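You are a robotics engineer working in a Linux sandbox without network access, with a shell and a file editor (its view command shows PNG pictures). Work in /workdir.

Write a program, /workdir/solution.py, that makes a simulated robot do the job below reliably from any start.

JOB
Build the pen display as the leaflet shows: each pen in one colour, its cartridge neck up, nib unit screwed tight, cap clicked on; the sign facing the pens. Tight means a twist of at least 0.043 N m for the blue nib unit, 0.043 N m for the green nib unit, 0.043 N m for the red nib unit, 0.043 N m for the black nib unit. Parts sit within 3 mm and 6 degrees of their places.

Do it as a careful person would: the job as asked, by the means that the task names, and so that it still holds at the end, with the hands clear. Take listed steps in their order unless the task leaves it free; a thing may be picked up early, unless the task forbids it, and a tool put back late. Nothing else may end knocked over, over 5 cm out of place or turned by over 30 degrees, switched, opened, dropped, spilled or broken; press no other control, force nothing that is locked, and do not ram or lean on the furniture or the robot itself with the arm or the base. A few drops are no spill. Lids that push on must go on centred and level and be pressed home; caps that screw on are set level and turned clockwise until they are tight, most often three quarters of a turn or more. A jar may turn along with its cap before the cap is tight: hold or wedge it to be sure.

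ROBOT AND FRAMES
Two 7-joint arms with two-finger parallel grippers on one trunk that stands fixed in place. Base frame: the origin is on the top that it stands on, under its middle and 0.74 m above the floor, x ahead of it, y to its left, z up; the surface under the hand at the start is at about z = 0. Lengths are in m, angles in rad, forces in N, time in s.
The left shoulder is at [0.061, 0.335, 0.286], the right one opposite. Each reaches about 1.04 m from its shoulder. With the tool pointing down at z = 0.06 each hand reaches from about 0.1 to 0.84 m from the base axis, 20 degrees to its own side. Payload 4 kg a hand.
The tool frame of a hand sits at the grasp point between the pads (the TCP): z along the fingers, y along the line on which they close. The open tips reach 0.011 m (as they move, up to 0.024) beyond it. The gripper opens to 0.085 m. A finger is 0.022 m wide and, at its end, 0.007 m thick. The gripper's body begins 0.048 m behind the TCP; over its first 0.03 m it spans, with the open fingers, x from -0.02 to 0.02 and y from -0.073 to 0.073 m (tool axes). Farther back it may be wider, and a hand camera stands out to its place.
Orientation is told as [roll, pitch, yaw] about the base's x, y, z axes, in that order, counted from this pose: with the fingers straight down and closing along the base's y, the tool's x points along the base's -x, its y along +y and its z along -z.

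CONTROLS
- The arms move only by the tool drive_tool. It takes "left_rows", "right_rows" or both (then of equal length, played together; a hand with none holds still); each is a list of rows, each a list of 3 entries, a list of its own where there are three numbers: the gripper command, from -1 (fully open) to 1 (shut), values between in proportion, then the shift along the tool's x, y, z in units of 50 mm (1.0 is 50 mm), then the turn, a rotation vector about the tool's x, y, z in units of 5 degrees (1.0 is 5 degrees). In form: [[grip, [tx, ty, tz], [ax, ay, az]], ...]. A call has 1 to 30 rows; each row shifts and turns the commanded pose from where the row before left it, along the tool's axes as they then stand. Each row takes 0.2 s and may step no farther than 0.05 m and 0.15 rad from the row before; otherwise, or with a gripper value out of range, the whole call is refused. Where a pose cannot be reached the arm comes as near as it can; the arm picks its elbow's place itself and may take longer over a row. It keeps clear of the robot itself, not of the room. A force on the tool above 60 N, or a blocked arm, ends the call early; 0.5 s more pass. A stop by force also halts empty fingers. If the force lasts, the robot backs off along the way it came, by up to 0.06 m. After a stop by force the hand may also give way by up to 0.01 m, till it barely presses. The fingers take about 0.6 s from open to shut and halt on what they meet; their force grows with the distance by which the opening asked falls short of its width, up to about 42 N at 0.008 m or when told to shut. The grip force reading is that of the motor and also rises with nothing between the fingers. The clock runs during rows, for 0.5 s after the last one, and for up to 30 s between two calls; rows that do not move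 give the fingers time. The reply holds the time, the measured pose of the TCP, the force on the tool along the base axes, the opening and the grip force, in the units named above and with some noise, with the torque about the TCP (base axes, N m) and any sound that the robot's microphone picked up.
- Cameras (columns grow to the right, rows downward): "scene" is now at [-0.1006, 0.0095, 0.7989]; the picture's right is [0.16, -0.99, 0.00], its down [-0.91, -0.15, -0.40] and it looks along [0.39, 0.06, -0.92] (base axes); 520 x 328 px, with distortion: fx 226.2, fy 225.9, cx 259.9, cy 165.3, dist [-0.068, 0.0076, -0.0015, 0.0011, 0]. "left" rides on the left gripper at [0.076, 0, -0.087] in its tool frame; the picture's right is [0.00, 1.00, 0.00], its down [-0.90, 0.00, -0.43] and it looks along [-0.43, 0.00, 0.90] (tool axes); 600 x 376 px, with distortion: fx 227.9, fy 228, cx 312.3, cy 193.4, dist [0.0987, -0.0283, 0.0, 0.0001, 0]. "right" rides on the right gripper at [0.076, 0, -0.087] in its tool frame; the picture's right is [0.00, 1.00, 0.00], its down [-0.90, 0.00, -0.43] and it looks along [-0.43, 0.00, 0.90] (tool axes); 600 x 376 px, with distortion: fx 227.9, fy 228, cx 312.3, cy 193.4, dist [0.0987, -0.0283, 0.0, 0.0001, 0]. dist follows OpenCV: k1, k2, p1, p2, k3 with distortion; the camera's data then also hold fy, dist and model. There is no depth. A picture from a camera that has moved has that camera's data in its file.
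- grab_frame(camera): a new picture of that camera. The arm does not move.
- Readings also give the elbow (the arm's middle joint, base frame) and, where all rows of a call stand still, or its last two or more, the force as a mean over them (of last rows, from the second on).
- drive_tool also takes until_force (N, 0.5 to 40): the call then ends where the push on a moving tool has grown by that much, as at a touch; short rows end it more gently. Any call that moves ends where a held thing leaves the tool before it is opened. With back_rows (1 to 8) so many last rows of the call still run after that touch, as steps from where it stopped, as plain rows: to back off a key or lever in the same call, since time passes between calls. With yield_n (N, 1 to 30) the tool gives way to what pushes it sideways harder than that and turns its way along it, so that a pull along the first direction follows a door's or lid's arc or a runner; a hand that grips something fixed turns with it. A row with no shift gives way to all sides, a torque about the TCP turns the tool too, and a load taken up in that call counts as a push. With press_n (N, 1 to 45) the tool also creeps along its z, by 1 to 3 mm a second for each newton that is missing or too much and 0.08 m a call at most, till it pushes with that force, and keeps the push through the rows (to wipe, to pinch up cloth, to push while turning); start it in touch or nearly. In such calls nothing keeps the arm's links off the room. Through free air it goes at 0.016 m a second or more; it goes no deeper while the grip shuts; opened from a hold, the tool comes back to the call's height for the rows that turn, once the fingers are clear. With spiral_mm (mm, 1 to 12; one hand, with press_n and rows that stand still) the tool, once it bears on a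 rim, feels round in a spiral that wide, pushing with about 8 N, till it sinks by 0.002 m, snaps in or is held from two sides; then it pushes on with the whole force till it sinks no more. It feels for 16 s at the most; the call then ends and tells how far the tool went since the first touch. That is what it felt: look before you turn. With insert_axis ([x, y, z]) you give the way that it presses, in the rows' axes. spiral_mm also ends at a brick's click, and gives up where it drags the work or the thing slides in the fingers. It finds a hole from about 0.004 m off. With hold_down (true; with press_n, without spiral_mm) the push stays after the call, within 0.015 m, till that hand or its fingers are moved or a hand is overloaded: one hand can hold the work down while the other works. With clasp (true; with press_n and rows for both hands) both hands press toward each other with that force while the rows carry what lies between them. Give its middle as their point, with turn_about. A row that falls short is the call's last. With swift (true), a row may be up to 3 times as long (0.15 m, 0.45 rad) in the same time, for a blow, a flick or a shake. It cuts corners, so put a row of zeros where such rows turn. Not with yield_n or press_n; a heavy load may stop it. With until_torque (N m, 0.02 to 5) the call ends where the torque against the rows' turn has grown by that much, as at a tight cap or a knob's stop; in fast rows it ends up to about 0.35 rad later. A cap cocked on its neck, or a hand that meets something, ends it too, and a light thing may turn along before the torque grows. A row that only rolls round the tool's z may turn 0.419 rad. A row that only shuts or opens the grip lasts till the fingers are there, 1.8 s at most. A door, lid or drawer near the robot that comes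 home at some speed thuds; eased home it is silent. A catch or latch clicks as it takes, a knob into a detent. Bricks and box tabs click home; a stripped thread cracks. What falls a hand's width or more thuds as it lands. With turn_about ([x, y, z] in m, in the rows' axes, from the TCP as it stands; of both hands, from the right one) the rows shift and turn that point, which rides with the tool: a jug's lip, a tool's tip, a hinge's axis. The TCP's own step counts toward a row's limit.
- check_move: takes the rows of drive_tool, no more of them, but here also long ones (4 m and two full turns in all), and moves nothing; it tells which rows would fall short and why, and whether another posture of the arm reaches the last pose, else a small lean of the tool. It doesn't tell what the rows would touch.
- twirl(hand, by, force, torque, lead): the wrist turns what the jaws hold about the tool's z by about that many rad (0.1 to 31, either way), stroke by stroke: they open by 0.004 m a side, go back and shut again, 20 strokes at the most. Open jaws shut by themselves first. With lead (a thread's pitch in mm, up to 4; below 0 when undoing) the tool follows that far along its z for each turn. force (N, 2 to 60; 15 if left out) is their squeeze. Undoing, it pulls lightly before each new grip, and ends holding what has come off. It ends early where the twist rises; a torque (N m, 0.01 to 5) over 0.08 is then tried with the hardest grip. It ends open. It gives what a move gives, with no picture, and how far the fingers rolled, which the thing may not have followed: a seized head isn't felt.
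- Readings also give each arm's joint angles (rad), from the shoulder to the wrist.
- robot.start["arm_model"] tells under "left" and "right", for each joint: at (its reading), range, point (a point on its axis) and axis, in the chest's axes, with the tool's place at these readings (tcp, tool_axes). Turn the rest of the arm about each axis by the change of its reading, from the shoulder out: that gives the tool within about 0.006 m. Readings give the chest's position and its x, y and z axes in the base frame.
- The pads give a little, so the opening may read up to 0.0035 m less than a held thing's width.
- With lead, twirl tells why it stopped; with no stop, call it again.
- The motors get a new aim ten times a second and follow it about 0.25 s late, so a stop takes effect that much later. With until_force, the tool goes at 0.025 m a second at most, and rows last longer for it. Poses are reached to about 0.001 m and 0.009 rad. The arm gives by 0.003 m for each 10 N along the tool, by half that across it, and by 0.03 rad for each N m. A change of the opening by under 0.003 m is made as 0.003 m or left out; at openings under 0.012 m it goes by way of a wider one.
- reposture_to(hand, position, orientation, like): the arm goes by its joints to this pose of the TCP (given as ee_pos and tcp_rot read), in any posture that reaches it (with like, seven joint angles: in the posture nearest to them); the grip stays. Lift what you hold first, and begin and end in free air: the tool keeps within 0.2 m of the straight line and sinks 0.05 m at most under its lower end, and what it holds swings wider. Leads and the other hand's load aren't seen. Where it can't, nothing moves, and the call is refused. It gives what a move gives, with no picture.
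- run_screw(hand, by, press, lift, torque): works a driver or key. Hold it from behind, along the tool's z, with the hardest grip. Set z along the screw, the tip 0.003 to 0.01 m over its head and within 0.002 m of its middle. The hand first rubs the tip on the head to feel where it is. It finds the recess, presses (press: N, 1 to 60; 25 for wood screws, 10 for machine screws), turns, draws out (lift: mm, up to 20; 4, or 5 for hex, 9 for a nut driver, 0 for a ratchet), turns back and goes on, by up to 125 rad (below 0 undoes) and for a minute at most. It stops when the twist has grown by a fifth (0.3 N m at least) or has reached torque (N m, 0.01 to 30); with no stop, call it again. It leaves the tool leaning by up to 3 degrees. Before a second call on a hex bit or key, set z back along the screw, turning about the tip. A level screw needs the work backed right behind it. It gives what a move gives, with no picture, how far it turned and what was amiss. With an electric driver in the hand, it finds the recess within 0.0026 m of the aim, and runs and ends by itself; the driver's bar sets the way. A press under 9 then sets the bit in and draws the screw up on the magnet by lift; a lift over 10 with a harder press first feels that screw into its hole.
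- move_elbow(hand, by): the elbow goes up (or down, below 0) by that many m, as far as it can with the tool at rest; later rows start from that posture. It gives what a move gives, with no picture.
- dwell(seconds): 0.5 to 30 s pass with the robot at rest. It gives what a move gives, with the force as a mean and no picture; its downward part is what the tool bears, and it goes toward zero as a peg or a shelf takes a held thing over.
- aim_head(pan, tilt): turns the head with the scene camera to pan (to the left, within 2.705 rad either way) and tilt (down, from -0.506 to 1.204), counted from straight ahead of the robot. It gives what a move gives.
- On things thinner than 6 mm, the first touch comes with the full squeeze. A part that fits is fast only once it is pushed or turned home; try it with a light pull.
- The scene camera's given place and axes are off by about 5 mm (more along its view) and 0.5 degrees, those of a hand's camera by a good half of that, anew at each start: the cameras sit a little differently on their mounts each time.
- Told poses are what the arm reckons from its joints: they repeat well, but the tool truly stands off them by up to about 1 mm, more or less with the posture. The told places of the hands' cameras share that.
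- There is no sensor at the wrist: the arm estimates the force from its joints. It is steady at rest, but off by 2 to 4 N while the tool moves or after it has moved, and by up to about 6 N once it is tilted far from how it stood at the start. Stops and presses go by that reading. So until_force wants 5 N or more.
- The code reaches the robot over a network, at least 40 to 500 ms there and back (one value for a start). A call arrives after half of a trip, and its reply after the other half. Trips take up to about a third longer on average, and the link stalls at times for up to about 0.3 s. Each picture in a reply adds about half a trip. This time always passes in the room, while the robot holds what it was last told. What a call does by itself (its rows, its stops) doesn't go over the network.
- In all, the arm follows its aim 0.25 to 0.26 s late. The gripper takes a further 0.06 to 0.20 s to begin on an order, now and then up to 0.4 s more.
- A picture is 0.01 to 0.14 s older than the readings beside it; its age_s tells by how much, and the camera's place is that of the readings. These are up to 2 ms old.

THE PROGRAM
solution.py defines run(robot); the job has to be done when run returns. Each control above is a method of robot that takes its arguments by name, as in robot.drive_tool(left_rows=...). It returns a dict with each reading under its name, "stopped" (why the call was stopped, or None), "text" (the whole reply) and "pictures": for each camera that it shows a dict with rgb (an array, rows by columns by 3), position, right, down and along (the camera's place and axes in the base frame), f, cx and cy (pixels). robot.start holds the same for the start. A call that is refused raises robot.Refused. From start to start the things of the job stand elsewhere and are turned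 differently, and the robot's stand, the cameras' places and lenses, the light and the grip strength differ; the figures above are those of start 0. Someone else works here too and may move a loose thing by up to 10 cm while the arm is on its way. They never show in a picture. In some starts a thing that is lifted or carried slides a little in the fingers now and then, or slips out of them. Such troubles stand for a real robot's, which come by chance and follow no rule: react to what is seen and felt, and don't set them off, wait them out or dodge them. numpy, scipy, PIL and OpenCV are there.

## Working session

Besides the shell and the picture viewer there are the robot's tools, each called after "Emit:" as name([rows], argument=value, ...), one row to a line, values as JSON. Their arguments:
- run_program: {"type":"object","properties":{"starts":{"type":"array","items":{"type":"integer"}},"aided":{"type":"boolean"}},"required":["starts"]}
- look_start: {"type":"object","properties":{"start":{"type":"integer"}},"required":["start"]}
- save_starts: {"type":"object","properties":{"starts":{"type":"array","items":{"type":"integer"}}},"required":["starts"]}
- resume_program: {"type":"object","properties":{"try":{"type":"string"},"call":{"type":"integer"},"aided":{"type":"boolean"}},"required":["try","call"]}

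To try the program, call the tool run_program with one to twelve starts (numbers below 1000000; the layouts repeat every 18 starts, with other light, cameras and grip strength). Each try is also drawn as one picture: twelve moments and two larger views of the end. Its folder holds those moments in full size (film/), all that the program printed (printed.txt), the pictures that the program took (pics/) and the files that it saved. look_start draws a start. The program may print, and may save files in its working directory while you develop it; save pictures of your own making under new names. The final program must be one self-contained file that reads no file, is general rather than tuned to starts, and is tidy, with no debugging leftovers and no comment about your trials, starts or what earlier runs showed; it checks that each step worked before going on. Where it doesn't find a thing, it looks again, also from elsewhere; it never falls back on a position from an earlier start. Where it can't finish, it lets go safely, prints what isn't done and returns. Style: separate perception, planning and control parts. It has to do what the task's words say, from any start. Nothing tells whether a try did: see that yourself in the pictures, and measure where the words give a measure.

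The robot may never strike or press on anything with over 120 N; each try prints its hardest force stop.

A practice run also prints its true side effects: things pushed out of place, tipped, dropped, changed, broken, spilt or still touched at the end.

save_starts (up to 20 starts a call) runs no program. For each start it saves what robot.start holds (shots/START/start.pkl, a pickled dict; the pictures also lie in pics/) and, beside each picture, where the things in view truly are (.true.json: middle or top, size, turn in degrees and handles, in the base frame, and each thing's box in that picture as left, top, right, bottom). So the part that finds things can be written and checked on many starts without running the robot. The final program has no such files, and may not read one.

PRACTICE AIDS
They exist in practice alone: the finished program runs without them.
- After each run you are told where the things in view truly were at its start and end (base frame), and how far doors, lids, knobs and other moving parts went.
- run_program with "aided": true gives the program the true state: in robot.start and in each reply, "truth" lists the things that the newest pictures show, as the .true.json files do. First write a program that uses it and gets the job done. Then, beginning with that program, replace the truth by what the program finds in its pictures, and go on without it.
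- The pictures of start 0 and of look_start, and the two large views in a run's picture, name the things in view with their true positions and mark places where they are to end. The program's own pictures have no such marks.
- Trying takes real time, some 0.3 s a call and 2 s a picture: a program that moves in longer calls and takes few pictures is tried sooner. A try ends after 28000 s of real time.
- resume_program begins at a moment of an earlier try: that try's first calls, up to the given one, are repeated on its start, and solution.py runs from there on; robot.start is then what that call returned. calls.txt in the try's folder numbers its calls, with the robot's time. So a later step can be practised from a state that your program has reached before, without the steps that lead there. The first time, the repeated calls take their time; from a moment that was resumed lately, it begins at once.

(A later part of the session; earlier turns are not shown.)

```bash
cd /workdir; ls; ls dev runs shots pics; wc -l dev/*.py; cat dev/kin0.py; cat dev/xlib.py
```

```text
dev
pics
runs
shots
solution.py
start0
truth.py
dev:
crop.py
e1.py
e2.py
e3.py
e4.py
e5.py
e6.py
k1.py
k2.py
kin0.py
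m1.py
m2.py
m3.py
met.py
mount0.pkl
show.py
src
xlib.py

pics:
a.png
b.png
c.png
d.png
scenes0.png
scenes1.png

runs:
002_start1
003_start0
004_start0
005_start0
006_start0
007_start0
008_start0
009_start0

shots:
0
1
10
11
12
13
14
15
16
17
2
3
4
5
6
7
8
9
    9 dev/crop.py
   20 dev/e1.py
   44 dev/e2.py
   41 dev/e3.py
   30 dev/e4.py
    9 dev/e5.py
   43 dev/e6.py
   19 dev/k1.py
   21 dev/k2.py
   26 dev/kin0.py
   10 dev/m1.py
   51 dev/m2.py
   19 dev/m3.py
   26 dev/met.py
   16 dev/show.py
   80 dev/xlib.py
  464 total
import numpy as np, pickle
from scipy.spatial.transform import Rotation as Rot
D=np.pi/180
def rot(v):
    v=np.asarray(v,float); a=np.sqrt(v@v)
    if a<1e-12: return np.eye(3)
    x,y,z=v/a; K=np.array([[0,-z,y],[z,0,-x],[-y,x,0]]); return np.eye(3)+np.sin(a)*K+(1-np.cos(a))*K@K
class Chain:
    def __init__(s,m,chest):
        s.at=np.array(m['at']); s.lo,s.hi=np.array(m['range']).T; s.pt=np.array(m['point'])+chest; s.ax=np.array(m['axis']); s.ax/=np.linalg.norm(s.ax,axis=1)[:,None]
        s.p=np.array(m['tcp'])+chest; u,_,vt=np.linalg.svd(np.array(m['tool_axes']).T); s.R=u@vt
    def fk(s,q):
        R=np.eye(3);t=np.zeros(3);P=[];A=[]
        for i in range(7):
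            P.append(R@s.pt[i]+t);A.append(R@s.ax[i]); r=rot(s.ax[i]*(q[i]-s.at[i])); t=t+R@(s.pt[i]-r@s.pt[i]); R=R@r
        return R@s.p+t,R@s.R,np.array(P),np.array(A)
    def ik(s,p,R,q,pref=None,w=None,n=60):
        q=np.array(q,float); pref=q.copy() if pref is None else pref
        for it in range(n):
            a,B,P,A=s.fk(q); e=np.r_[p-a,Rot.from_matrix(R@B.T).as_rotvec()*.3]
            J=np.vstack([np.cross(A,a-P).T,A.T*.3]); Ji=J.T@np.linalg.inv(J@J.T+1e-5*np.eye(6))
            dq=Ji@e
            if it<n-8: dq=dq+(np.eye(7)-Ji@J)@((pref-q)*(w if w is not None else 1)*.5)
            dq*=min(1,.4/abs(dq).max()); q=q+dq; q[:6]=np.clip(q[:6],s.lo[:6],s.hi[:6])
        q[6]=(q[6]+np.pi)%(2*np.pi)-np.pi
        return q,np.linalg.norm(e)
import numpy as np, pickle, time, os, sys, json
from scipy.spatial.transform import Rotation as Rot
R0=np.diag([-1.,1,-1])
def rpy2R(r): return Rot.from_euler('xyz',r).as_matrix()@R0
def R2rpy(R): return Rot.from_matrix(R@R0).as_euler('xyz')
def Rz(a): return Rot.from_rotvec([0,0,a]).as_matrix()
def Ry(a): return Rot.from_rotvec([0,a,0]).as_matrix()
def Rx(a): return Rot.from_rotvec([a,0,0]).as_matrix()
D=np.pi/180
class X:
    def __init__(s,robot):
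        s.r=robot; s.last=robot.start; s.grip={'left':-1.,'right':-1.}; s.n=0
    def pose(s,h): return np.array(s.last[h+'_ee_pos']),rpy2R(s.last[h+'_tcp_rot'])
    def rows(s,h,p,R,step=0.045,ang=0.14,p0=None,Rs=None):
        if p0 is None: p0,Rs=s.pose(h)
        rv=Rot.from_matrix(Rs.T@R).as_rotvec(); d=np.array(p)-p0
        n=int(max(1,np.ceil(np.linalg.norm(d)/step),np.ceil(np.linalg.norm(rv)/ang)))
        out=[]
        for i in range(n):
            Ri=Rs@Rot.from_rotvec(rv*i/n).as_matrix()
            out.append([s.grip[h],list(map(float,Ri.T@d/n/0.05)),list(map(float,rv/n/(5*D)))])
        return out
    def drive(s,h,rows,**k):
        s.last=s.r.drive_tool(**{h+'_rows':rows},**k)
        if s.last['stopped']: print('STOP',s.last['stopped'])
        return s.last
    def go(s,h,p,R,step=0.045,ang=0.14,**k):
        rows=s.rows(h,p,R,step,ang)
        for i in range(0,len(rows),30): s.drive(h,rows[i:i+30],**k)
        q,Q=s.pose(h)
        print('go',h,np.round(p,4),'err',np.round((q-p)*1000,1),np.round(Rot.from_matrix(Q@R.T).as_rotvec()/D,2),'t',s.last['time_s'],'F',s.last[h+'_wrist_force'],'pics',list(s.last.get('pictures',{}) or {}))
        return s.last
    def setgrip(s,h,g):
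        s.grip[h]=float(g); s.drive(h,[[s.grip[h],[0,0,0],[0,0,0]]])
        print('grip',h,g,s.last[h+'_finger_gap'],s.last[h+'_gripper_force'])
    def snap(s,c,name):
        r=s.r.grab_frame(camera=c)
        pickle.dump(r,open(name+'.pkl','wb'))
        return r
    def camlook(s,h,eye,target,up):
        z=np.array(target,float)-eye; z/=np.linalg.norm(z)
        dn=-np.array(up,float); dn-=z*(dn@z); dn/=np.linalg.norm(dn)
        C=np.c_[np.cross(dn,z),dn,z]
        Ct=np.c_[[0,1,0],[-0.9026,0,-0.4305],[-0.4305,0,0.9026]]
        R=C@Ct.T
        return s.go(h,np.array(eye)-R@np.array([0.076,0,-0.087]),R)
X_,Y_,Z_=np.eye(3)
np.set_printoptions(suppress=True,precision=3,linewidth=150)
LOG=open('log.txt','w')
def P(*a): LOG.write(' '.join(map(str,a))+'\n'); LOG.flush()
print=P
class X2(X):
    def __init__(s,robot):
        X.__init__(s,robot); s.ch={h:Chain(robot.start['arm_model'][h],np.array(robot.start['chest position'])) for h in('left','right')}
    def say(s,h,tag,r=None):
        r=r or s.last; s.last=r
        known=('time_s','left_','right_','chest','head','left joints','right joints')
        P(tag,'t',r['time_s'],np.round(np.array(r[h+'_ee_pos'])*1000,1),np.round(np.array(r[h+'_tcp_rot'])/D,1),'F',r[h+'_wrist_force'],'Tz',r[h+'_ft_torque'][2],'gap',r[h+'_finger_gap'],r[h+'_gripper_force'],'|',r['stopped'],[l for l in r['text'].split('\n') if not l.startswith(known)])
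    def go(s,h,p,R,step=0.045,ang=0.14,tag='go',**k):
        rows=s.rows(h,p,R,step,ang)
        for i in range(0,len(rows),30): s.last=s.r.drive_tool(**{h+'_rows':rows[i:i+30]},**k)
        if tag: s.say(h,tag)
    def fine(s,h,p,R):
        for i in range(6):
            q,Q=s.pose(h); e=np.array(p)-q
            if np.linalg.norm(e)<0.0004: break
            s.go(h,q+e*.7,R,tag=None)
        s.say(h,'fine%d'%i)
    def post(s,h,p,R):
        pref=np.array([0,.5,0,1.7,0,1.,0]); q,e=s.ch[h].ik(np.array(p),R,pref,pref,np.array([.2,.2,1,0,.3,0,0]))
        s.say(h,'post %s'%q,s.r.reposture_to(hand=h,position=list(map(float,p)),orientation=list(map(float,R2rpy(R))),like=list(map(float,q))))
    def gap(s,h,w):
        s.grip[h]=float(np.clip(1-2*w/0.0853,-1,1)); s.last=s.r.drive_tool(**{h+'_rows':[[s.grip[h],[0,0,0],[0,0,0]]]}); s.say(h,'gap')
    def still(s,h,n,tag,**k):
        s.last=s.r.drive_tool(**{h+'_rows':[[s.grip[h],[0,0,0],[0,0,0]]]*n},**k); s.say(h,tag)
    def rel(s,h,d,step=0.045,tag='rel',**k):
        p,R=s.pose(h); s.go(h,p+np.array(d),R,step,tag=tag,**k)
    def snap(s,c,name):
        r=s.r.grab_frame(camera=c); r['rd']=s.last
        pickle.dump(r,open(name+'.pkl','wb')); return r
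```

```bash
cd /workdir; cat dev/met.py dev/m2.py; cat dev/show.py dev/crop.py; cat truth.py; ls shots/0 shots/0/pics
```

```text
import numpy as np,pickle,cv2
from scipy.spatial.transform import Rotation as Rot
from scipy.ndimage import map_coordinates,gaussian_filter
D=np.pi/180
def rot(v): return Rot.from_rotvec(v).as_matrix()
class V:
    def __init__(s,f):
        r=pickle.load(open(f,'rb')); s.name,p=list(r['pictures'].items())[0]; s.p=p
        s.rgb=p['rgb']; s.im=p['rgb'].astype(np.float32)
        C=np.c_[p['right'],p['down'],p['along']]; u,_,vt=np.linalg.svd(C); s.C0=u@vt; s.t0=np.array(p['position'])
        s.set(np.zeros(6))
    def set(s,m): s.C=s.C0@rot(m[3:]); s.t=s.t0+s.C0@m[:3]
    def proj(s,P):
        q=(P-s.t)@s.C; x=q[...,0]/q[...,2]; y=q[...,1]/q[...,2]; p=s.p; k1,k2,p1,p2,k3=p['dist']
        r2=x*x+y*y; g=1+k1*r2+k2*r2*r2+k3*r2**3
        return np.stack([p['f']*(x*g+2*p1*x*y+p2*(r2+2*x*x))+p['cx'],p['fy']*(y*g+p1*(r2+2*y*y)+2*p2*x*y)+p['cy']],-1)
    def rect(s,o,ex,ey,w,h,res):
        u,v=np.meshgrid((np.arange(w)-w/2)*res,(np.arange(h)-h/2)*res)
        uv=s.proj(o+u[...,None]*ex+v[...,None]*ey).astype(np.float32)
        return cv2.remap(s.rgb,uv[...,0],uv[...,1],cv2.INTER_CUBIC)
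def grid(im,step,c=None):
    im=np.ascontiguousarray(im); H,W=im.shape[:2]; o=im.copy()
    for k in range(-40,41):
        cv2.line(o,(W//2+step*k,0),(W//2+step*k,H),(255,0,0) if k==0 else (0,200,255),1)
        cv2.line(o,(0,H//2+step*k),(W,H//2+step*k),(255,0,0) if k==0 else (0,200,255),1)
    return cv2.addWeighted(im,.65,o,.35,0)
from met import *
from scipy.optimize import least_squares
R='../runs/004_start0/'
np.set_printoptions(suppress=True,precision=2,linewidth=150)
def poly(c,n):
    P=[];N=[]
    for a,b,k in zip(c,np.roll(c,-1,0),n):
        t=np.linspace(.2,.8,k) if k<6 else np.linspace(.04,.96,k); d=(b-a)/np.linalg.norm(b-a)
        P+=list(a+t[:,None]*(b-a)); N+=[[d[1],-d[0]]]*k
    return np.array(P),np.array(N)
def model(g):
    hx,hy,af,wx,wy,wr,sy,sl,sw,L,W=g
    Ps=[];Ns=[]
    for x in (-1.5,-.5,.5,1.5):
        a=np.arange(6)*60*D+30*D; P,N=poly(np.c_[x*hx+af/2/np.cos(30*D)*np.cos(a),hy+af/2/np.cos(30*D)*np.sin(a)],[3]*6); Ps.append(P);Ns.append(N)
    for x in (-1,1):
        a=np.arange(36)*10*D; N=np.c_[np.cos(a),np.sin(a)]; Ps.append([x*wx,wy]+wr*N);Ns.append(N)
    P,N=poly(np.array([[-sl,-sw],[sl,-sw],[sl,sw],[-sl,sw]])/2+[0,sy],[20,1,20,1]);Ps.append(P);Ns.append(N)
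    P,N=poly(np.array([[-L,-W],[L,-W],[L,W],[-L,W]])/2,[30,15,30,15]);Ps.append(P);Ns.append(-N)
    P=np.vstack(Ps)/1000;N=np.vstack(Ns)
    return np.c_[P,np.zeros(len(P))],np.c_[N,np.zeros(len(P))]
g0=np.array([48,-32,18,85,25,18,33,92,4.4,240,120.])
res={}
for h in ['left','right']:
    vs=[V(R+f'cal_{h}_{k:02d}.pkl') for k in range(13)]
    for v in vs: v.g=gaussian_filter(v.im.mean(2),0.6)
    def setup(x):
        for i,v in enumerate(vs):
            v.set(x[4:10]*[.001,.001,.001,D,D,D]); e=x[21+6*i:27+6*i]; v.t=v.t+e[:3]/1000; v.C=rot(e[3:]*D)@v.C
        P,N=model(g0+x[10:21]); Q=rot([0,0,(-153+x[3])*D])
        return P@Q.T+np.array([.296,-.034,.03])+x[:3]/1000,N@Q.T
    x=np.zeros(21+6*13)
    for it,reach in enumerate([9,6,4,2,1.5,1.5]):
        P,N=setup(x); obs=[]
        for v in vs:
            uv=v.proj(P); T=np.cross([0,0,1],N); t=v.proj(P+T*1e-4)-uv; t/=np.linalg.norm(t,axis=1)[:,None]; n=np.c_[t[:,1],-t[:,0]]
            n*=np.sign(((v.proj(P+N*1e-4)-uv)*n).sum(1))[:,None]
            s=np.arange(-reach-1,reach+1.01,.25); q=uv[:,None]+n[:,None]*s[None,:,None]
            pr=map_coordinates(v.g,[q[...,1],q[...,0]],order=3,mode='nearest'); gr=pr[:,4:]-pr[:,:-4]; k=gr[:,1:-1].argmax(1)+1; i=np.arange(len(k))
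            a,b,c=gr[i,k-1],gr[i,k],gr[i,k+1]; off=s[k+2]+.25*np.clip(.5*(a-c)/(a-2*b+c-1e-9),-1,1)
            ok=(uv[:,0]>5)&(uv[:,0]<595)&(uv[:,1]>5)&(uv[:,1]<220)&(b>6)&(abs(off)<reach)
            obs.append((ok,(uv+n*off[:,None])[ok],n[ok]))
        def f(x):
            P,N=setup(x)
            r=[((v.proj(P[ok])-q)*n).sum(1) for v,(ok,q,n) in zip(vs,obs)]
            sc=max(.3,reach/5); r=np.concatenate(r); f.r=r
            r=np.sign(r)*np.sqrt(np.log1p((r/sc)**2))
            return np.r_[r,x[:3]/5,x[4:7]/5,x[10:21]/([1]*9+[.01,.01] if it>2 else .01),(x[21:].reshape(-1,6)/([.15,.15,.15,.03,.03,.03])).ravel()]
        x=least_squares(f,x,max_nfev=8).x; f(x)
    print(h,'rms',np.median(abs(f.r))*1.48,len(f.r),'stand',x[:4],'mount',x[4:10]);print('geom',g0+x[10:21]); print(x[21:].reshape(-1,6)); res[h]=x[4:10]*[.001,.001,.001,D,D,D]
pickle.dump(res,open('mount0.pkl','wb'))
import sys,pickle,numpy as np,cv2
# show.py out scale rot(0/1) cols files...
out,sc,rot,cols=sys.argv[1],float(sys.argv[2]),int(sys.argv[3]),int(sys.argv[4])
ims=[]
for f in sys.argv[5:]:
    if f.endswith('.pkl'):
        r=pickle.load(open(f,'rb')); im=list(r['pictures'].values())[0]['rgb'][:,:,::-1]
    else: im=cv2.imread(f)
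    if rot: im=im[::-1,::-1]
    im=cv2.resize(np.ascontiguousarray(im),None,fx=sc,fy=sc,interpolation=cv2.INTER_CUBIC)
    cv2.putText(im,f.split('/')[-1],(4,14),0,0.5,(0,255,255),1)
    ims.append(im)
H=max(i.shape[0] for i in ims);W=max(i.shape[1] for i in ims)
ims=[np.pad(i,((0,H-i.shape[0]),(0,W-i.shape[1]),(0,0))) for i in ims]
while len(ims)%cols: ims.append(np.zeros_like(ims[0]))
cv2.imwrite('/workdir/pics/'+out+'.png',np.vstack([np.hstack(ims[i:i+cols]) for i in range(0,len(ims),cols)]))
import sys,pickle,numpy as np,cv2
# crop.py out scale cols x0 y0 x1 y1 files
out,sc,cols=sys.argv[1],float(sys.argv[2]),int(sys.argv[3]); x0,y0,x1,y1=map(int,sys.argv[4:8]); ims=[]
for f in sys.argv[8:]:
    im=list(pickle.load(open(f,'rb'))['pictures'].values())[0]['rgb'][:,:,::-1] if f.endswith('pkl') else cv2.imread(f)
    im=cv2.resize(np.ascontiguousarray(im[y0:y1,x0:x1][::-1,::-1]),None,fx=sc,fy=sc,interpolation=cv2.INTER_CUBIC)
    cv2.putText(im,f.split('/')[-1][:-4],(4,14),0,0.5,(0,255,255),1); ims.append(im)
while len(ims)%cols: ims.append(np.zeros_like(ims[0]))
cv2.imwrite('/workdir/pics/'+out+'.png',np.vstack([np.hstack(ims[i:i+cols]) for i in range(0,len(ims),cols)]))
import json,sys
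for s in range(18):
    T={}
    for c in ['scene','left','right']:
        for t in json.load(open(f'shots/{s}/pics/000_{c}.true.json'))['things']:
            T[t['name']]=t
    print('== start',s)
    for n,t in T.items():
        if 'barrel' in n or 'cartr' in n: 
            if 'blue pen' not in n: continue
        print('  ',n,t.get('centre'),t.get('yaw'),t.get('tilt'),{k:v for k,v in t.items() if k not in('name','centre','yaw','tilt','box','size','foot_top_z')} or '')
shots/0:
pics
start.pkl

shots/0/pics:
000_left.json
000_left.png
000_left.true.json
000_right.json
000_right.png
000_right.true.json
000_scene.json
000_scene.png
000_scene.true.json
```

```bash
cd /workdir; python truth.py | cut -c1-150 | head -150; cat shots/0/pics/000_scene.true.json | head -c 1500
```

```text
== start 0
   pen stand [0.296, -0.034, 0.015] -153.0 0 
   blue pen barrel [0.335, 0.205, 0.049] -90.0 0 
   purple ink bottle [0.358, -0.313, 0.041] 37.0 0 
   orange ink bottle [0.402, -0.251, 0.041] -132.0 0 
   pen sign [0.393, 0.23, 0.061] -90.0 0 
   blue nib unit [0.219, -0.221, 0.006] -37.0 99 
   blue pen cap [0.326, -0.129, 0.009] 128.0 90 
   green nib unit [0.246, -0.311, 0.014] -150.0 78 
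   green pen cap [0.304, -0.332, 0.021] 115.0 90 
== start 1
   pen stand [0.198, 0.124, 0.015] 5.0 0 
   blue pen barrel [0.235, 0.305, 0.049] -90.0 0 
   purple ink bottle [0.307, -0.211, 0.041] -153.0 0 
   orange ink bottle [0.357, -0.099, 0.016] 90.0 91 
   pen sign [0.293, 0.33, 0.061] -90.0 0 
   blue nib unit [0.317, -0.301, 0.018] 29.0 67 
   blue pen cap [0.191, -0.112, 0.021] 42.0 90 
   green nib unit [0.181, -0.258, 0.018] -128.0 99 
   green pen cap [0.159, -0.169, 0.021] 130.0 89 
   red nib unit [0.271, -0.063, 0.006] -127.0 99 
== start 2
   pen stand [0.224, -0.131, 0.015] 14.0 0 
   blue pen barrel [0.285, 0.105, 0.049] -90.0 0 
   purple ink bottle [0.346, -0.435, 0.041] -80.0 0 
   orange ink bottle [0.338, -0.35, 0.041] -90.0 0 
   pen sign [0.343, 0.13, 0.061] -90.0 0 
   blue nib unit [0.359, -0.525, 0.006] -111.0 99 
   blue pen cap [0.285, -0.375, 0.036] 90.0 0 
   green nib unit [0.374, -0.284, 0.006] -65.0 99 
   green pen cap [0.306, -0.307, 0.021] 62.0 90 
   red pen cap [0.227, -0.345, 0.021] 44.0 90 
   black pen cap [0.242, -0.49, 0.021] 84.0 90 
   teal t-shirt [0.513, -0.536, 0.036] None None {'corners': [[0.412, -0.485, 0.008], [0.56, -0.653, 0.012], [0.612, -0.57, 0.006], [0.442, -0.436, 0.
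   pen leaflet [0.564, -0.143, 0.133] -90.0 0 
== start 3
   pen stand [0.288, -0.171, 0.015] -1.0 0 
   blue pen barrel [0.335, 0.055, 0.049] -90.0 0 
   purple ink bottle [0.268, -0.552, 0.041] -152.0 0 
   orange ink bottle [0.383, -0.365, 0.041] -103.0 0 
   pen sign [0.393, 0.08, 0.061] -90.0 0 
   blue nib unit [0.351, -0.313, 0.006] -131.0 99 
   blue pen cap [0.319, -0.417, 0.021] 145.0 90 
   green nib unit [0.299, -0.461, 0.018] -136.0 99 
   green pen cap [0.335, -0.375, 0.036] 90.0 0 
== start 4
   pen stand [0.264, -0.15, 0.015] -161.0 0 
   blue pen barrel [0.342, 0.047, 0.049] -92.0 0 
   purple ink bottle [0.206, -0.365, 0.016] -92.0 91 
   orange ink bottle [0.459, -0.356, 0.028] -26.0 60 
   pen sign [0.401, 0.07, 0.061] -92.0 0 
   blue nib unit [0.233, -0.462, 0.006] -149.0 99 
   blue pen cap [0.358, -0.293, 0.009] -80.0 90 
   green nib unit [0.412, -0.413, 0.018] 19.0 99 
   green pen cap [0.262, -0.506, 0.021] 4.0 90 
   red nib unit [0.401, -0.573, 0.006] -63.0 99 
   red pen cap [0.277, -0.544, 0.021] 91.0 90 
   black nib unit [0.356, -0.581, 0.006] -30.0 99 
   black pen cap [0.335, -0.475, 0.036] 90.0 0 
== start 5
   pen stand [0.277, -0.066, 0.015] 15.0 0 
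   blue pen barrel [0.335, 0.155, 0.049] -90.0 0 
   purple ink bottle [0.388, -0.4, 0.041] -90.0 0 
   orange ink bottle [0.388, -0.3, 0.041] -90.0 0 
   pen sign [0.393, 0.18, 0.061] -90.0 0 
   blue nib unit [0.393, -0.506, 0.006] -64.0 99 
   blue pen cap [0.301, -0.305, 0.021] 72.0 90 
   green nib unit [0.242, -0.455, 0.006] -112.0 99 
   green pen cap [0.373, -0.355, 0.021] -69.0 90 
== start 6
   pen stand [0.273, -0.141, 0.015] -25.0 0 
   blue pen barrel [0.335, 0.105, 0.049] -90.0 0 
   purple ink bottle [0.405, -0.548, 0.016] -180.0 91 
   orange ink bottle [0.414, -0.327, 0.041] -132.0 0 
   pen sign [0.393, 0.13, 0.061] -90.0 0 
   blue nib unit [0.364, -0.359, 0.018] 103.0 99 
   blue pen cap [0.386, -0.402, 0.021] -45.0 90 
   green nib unit [0.218, -0.426, 0.006] -20.0 99 
   green pen cap [0.387, -0.256, 0.009] -151.0 90 
   red nib unit [0.305, -0.432, 0.018] 133.0 99 
   red pen cap [0.251, -0.519, 0.009] -97.0 90 
   black nib unit [0.3, -0.339, 0.018] -37.0 99 
   black pen cap [0.237, -0.32, 0.009] 174.0 90 
== start 7
   pen stand [0.337, -0.124, 0.015] 149.0 0 
   blue pen barrel [0.335, 0.105, 0.049] -90.0 0 
   purple ink bottle [0.388, -0.45, 0.041] -90.0 0 
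   orange ink bottle [0.383, -0.503, 0.041] -154.0 0 
   pen sign [0.393, 0.13, 0.061] -90.0 0 
   blue nib unit [0.399, -0.311, 0.018] 34.0 99 
   blue pen cap [0.384, -0.346, 0.021] -3.0 90 
   green nib unit [0.396, -0.399, 0.018] -18.0 99 
   green pen cap [0.225, -0.45, 0.009] -178.0 90 
   red nib unit [0.332, -0.514, 0.014] -94.0 78 
   black nib unit [0.286, -0.504, 0.018] -91.0 99 
   black pen cap [0.361, -0.308, 0.021] 5.0 91 
   pen leaflet [0.614, -0.13, 0.133] -88.0 0 
== start 8
   pen stand [0.319, -0.027, 0.015] 25.0 0 
   blue pen barrel [0.335, 0.205, 0.049] -90.0 0 
   purple ink bottle [0.405, -0.459, 0.016] 1.0 91 
   orange ink bottle [0.464, -0.263, 0.016] 91.0 91 
   pen sign [0.393, 0.23, 0.061] -90.0 0 
   blue nib unit [0.233, -0.346, 0.006] -42.0 99 
   blue pen cap [0.303, -0.276, 0.021] -23.0 90 
   green nib unit [0.338, -0.177, 0.012] 138.0 82 
   green pen cap [0.384, -0.321, 0.021] 87.0 90 
== start 9
   pen stand [0.25, 0.027, 0.015] 26.0 0 
   blue pen barrel [0.294, 0.249, 0.049] -94.0 0 
   purple ink bottle [0.345, -0.232, 0.041] -28.0 0 
   orange ink bottle [0.359, -0.148, 0.041] -156.0 0 
   pen sign [0.353, 0.269, 0.061] -94.0 0 
   blue nib unit [0.174, -0.247, 0.006] 128.0 99 
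   blue pen cap [0.268, -0.33, 0.021] -175.0 90 
   green nib unit [0.385, -0.289, 0.006] 12.0 99 
   green pen cap [0.152, -0.299, 0.009] -11.0 90 
   red nib unit [0.316, -0.281, 0.018] -120.0 99 
   red pen cap [0.245, -0.199, 0.021] 59.0 90 
== start 10
   pen stand [0.345, -0.144, 0.015] -1.0 0 
   blue pen barrel [0.335, 0.155, 0.049] -90.0 0 
   purple ink bottle [0.376, -0.51, 0.016] 1.0 91 
   orange ink bottle [0.398, -0.323, 0.041] 23.0 0 
   pen sign [0.393, 0.18, 0.061] -90.0 0 
   blue nib unit [0.27, -0.483, 0.006] 59.0 99 
   blue pen cap [0.33, -0.346, 0.021] -142.0 90 
   green nib unit [0.29, -0.232, 0.014] 110.0 78 
   green pen cap [0.31, -0.301, 0.021] -121.0 90 
   red nib unit [0.426, -0.22, 0.006] -121.0 99 
   red pen cap [0.299, -0.392, 0.021] -97.0 90 
   black nib unit [0.317, -0.457, 0.016] -132.0 72 
   black pen cap [0.374, -0.275, 0.021] -112.0 90 
== start 11
   pen stand [0.316, -0.116, 0.015] 170.0 0 
   blue pen barrel [0.335, 0.105, 0.049] -90.0 0 
   purple ink bottle [0.371, -0.461, 0.041] 45.0 0 
   orange ink bottle [0.406, -0.389, 0.041] -128.0 0 
   pen sign [0.393, 0.13, 0.061] -90.0 0 
   blue nib unit [0.301, -0.357, 0.018] -98.0 99 
   blue pen cap [0.356, -0.253, 0.009] 115.0 90 
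   green nib unit [0.237, -0.329, 0.006] -176.0 99 
   green pen cap [0.286, -0.394, 0.021] -94.0 90 
   red nib unit [0.238, -0.426, 0.006] -163.0 99 
   red pen cap [0.313, -0.262, 0.009] 26.0 90 
   black nib unit [0.247, -0.374, 0.014] -123.0 78 
   black pen cap [0.453, -0.31, 0.009] 143.0 90 
== start 12
   pen stand [0.302, 0.043, 0.015] 166.0 0 
   blue pen barrel [0.337, 0.295, 0.049] -91.0 0 
{"time_s": 0.0, "things": [{"name": "pen stand", "centre": [0.296, -0.034, 0.015], "size": [0.24, 0.12, 0.03], "yaw": -153.0, "tilt": 0, "foot_top_z": [0.0, 0.03], "box": [262, 124, 314, 189]}, {"name": "blue pen barrel", "centre": [0.335, 0.205, 0.049], "size": [0.017, 0.02, 0.086], "yaw": -90.0, "tilt": 0, "foot_top_z": [0.006, 0.092], "box": [222, 126, 230, 139]}, {"name": "blue ink cartridge", "centre": [0.283, 0.255, 0.043], "size": [0.007, 0.007, 0.073], "yaw": -90.0, "tilt": 0, "foot_top_z": [0.006, 0.079]}, {"name": "green pen barrel", "centre": [0.335, 0.305, 0.049], "size": [0.017, 0.02, 0.086], "yaw": -90.0, "tilt": 0, "foot_top_z": [0.006, 0.092], "box": [197, 122, 205, 136]}, {"name": "green ink cartridge", "centre": [0.283, 0.155, 0.043], "size": [0.007, 0.007, 0.073], "yaw": -90.0, "tilt": 0, "foot_top_z": [0.006, 0.079]}, {"name": "red pen barrel", "centre": [0.335, 0.155, 0.049], "size": [0.017, 0.02, 0.086], "yaw": -90.0, "tilt": 0, "foot_top_z": [0.006, 0.092], "box": [236, 128, 242, 140]}, {"name": "red ink cartridge", "centre": [0.283, 0.305, 0.043], "size": [0.007, 0.007, 0.073], "yaw": -90.0, "tilt": 0, "foot_top_z": [0.006, 0.079]}, {"name": "black pen barrel", "centre": [0.335, 0.255, 0.049], "size": [0.017, 0.02, 0.086], "yaw": -90.0, "tilt": 0, "foot_top_z": [0.006, 0.092], "box": [209, 124, 218, 137]}, {"name": "black ink cartridge", "centre": [0.283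, 0.205, 0.043], "size": [0.007, 0.007, 0.073], "yaw": -90.0, "tilt": 0, "foot_top_z": [0.006, 0.079
```

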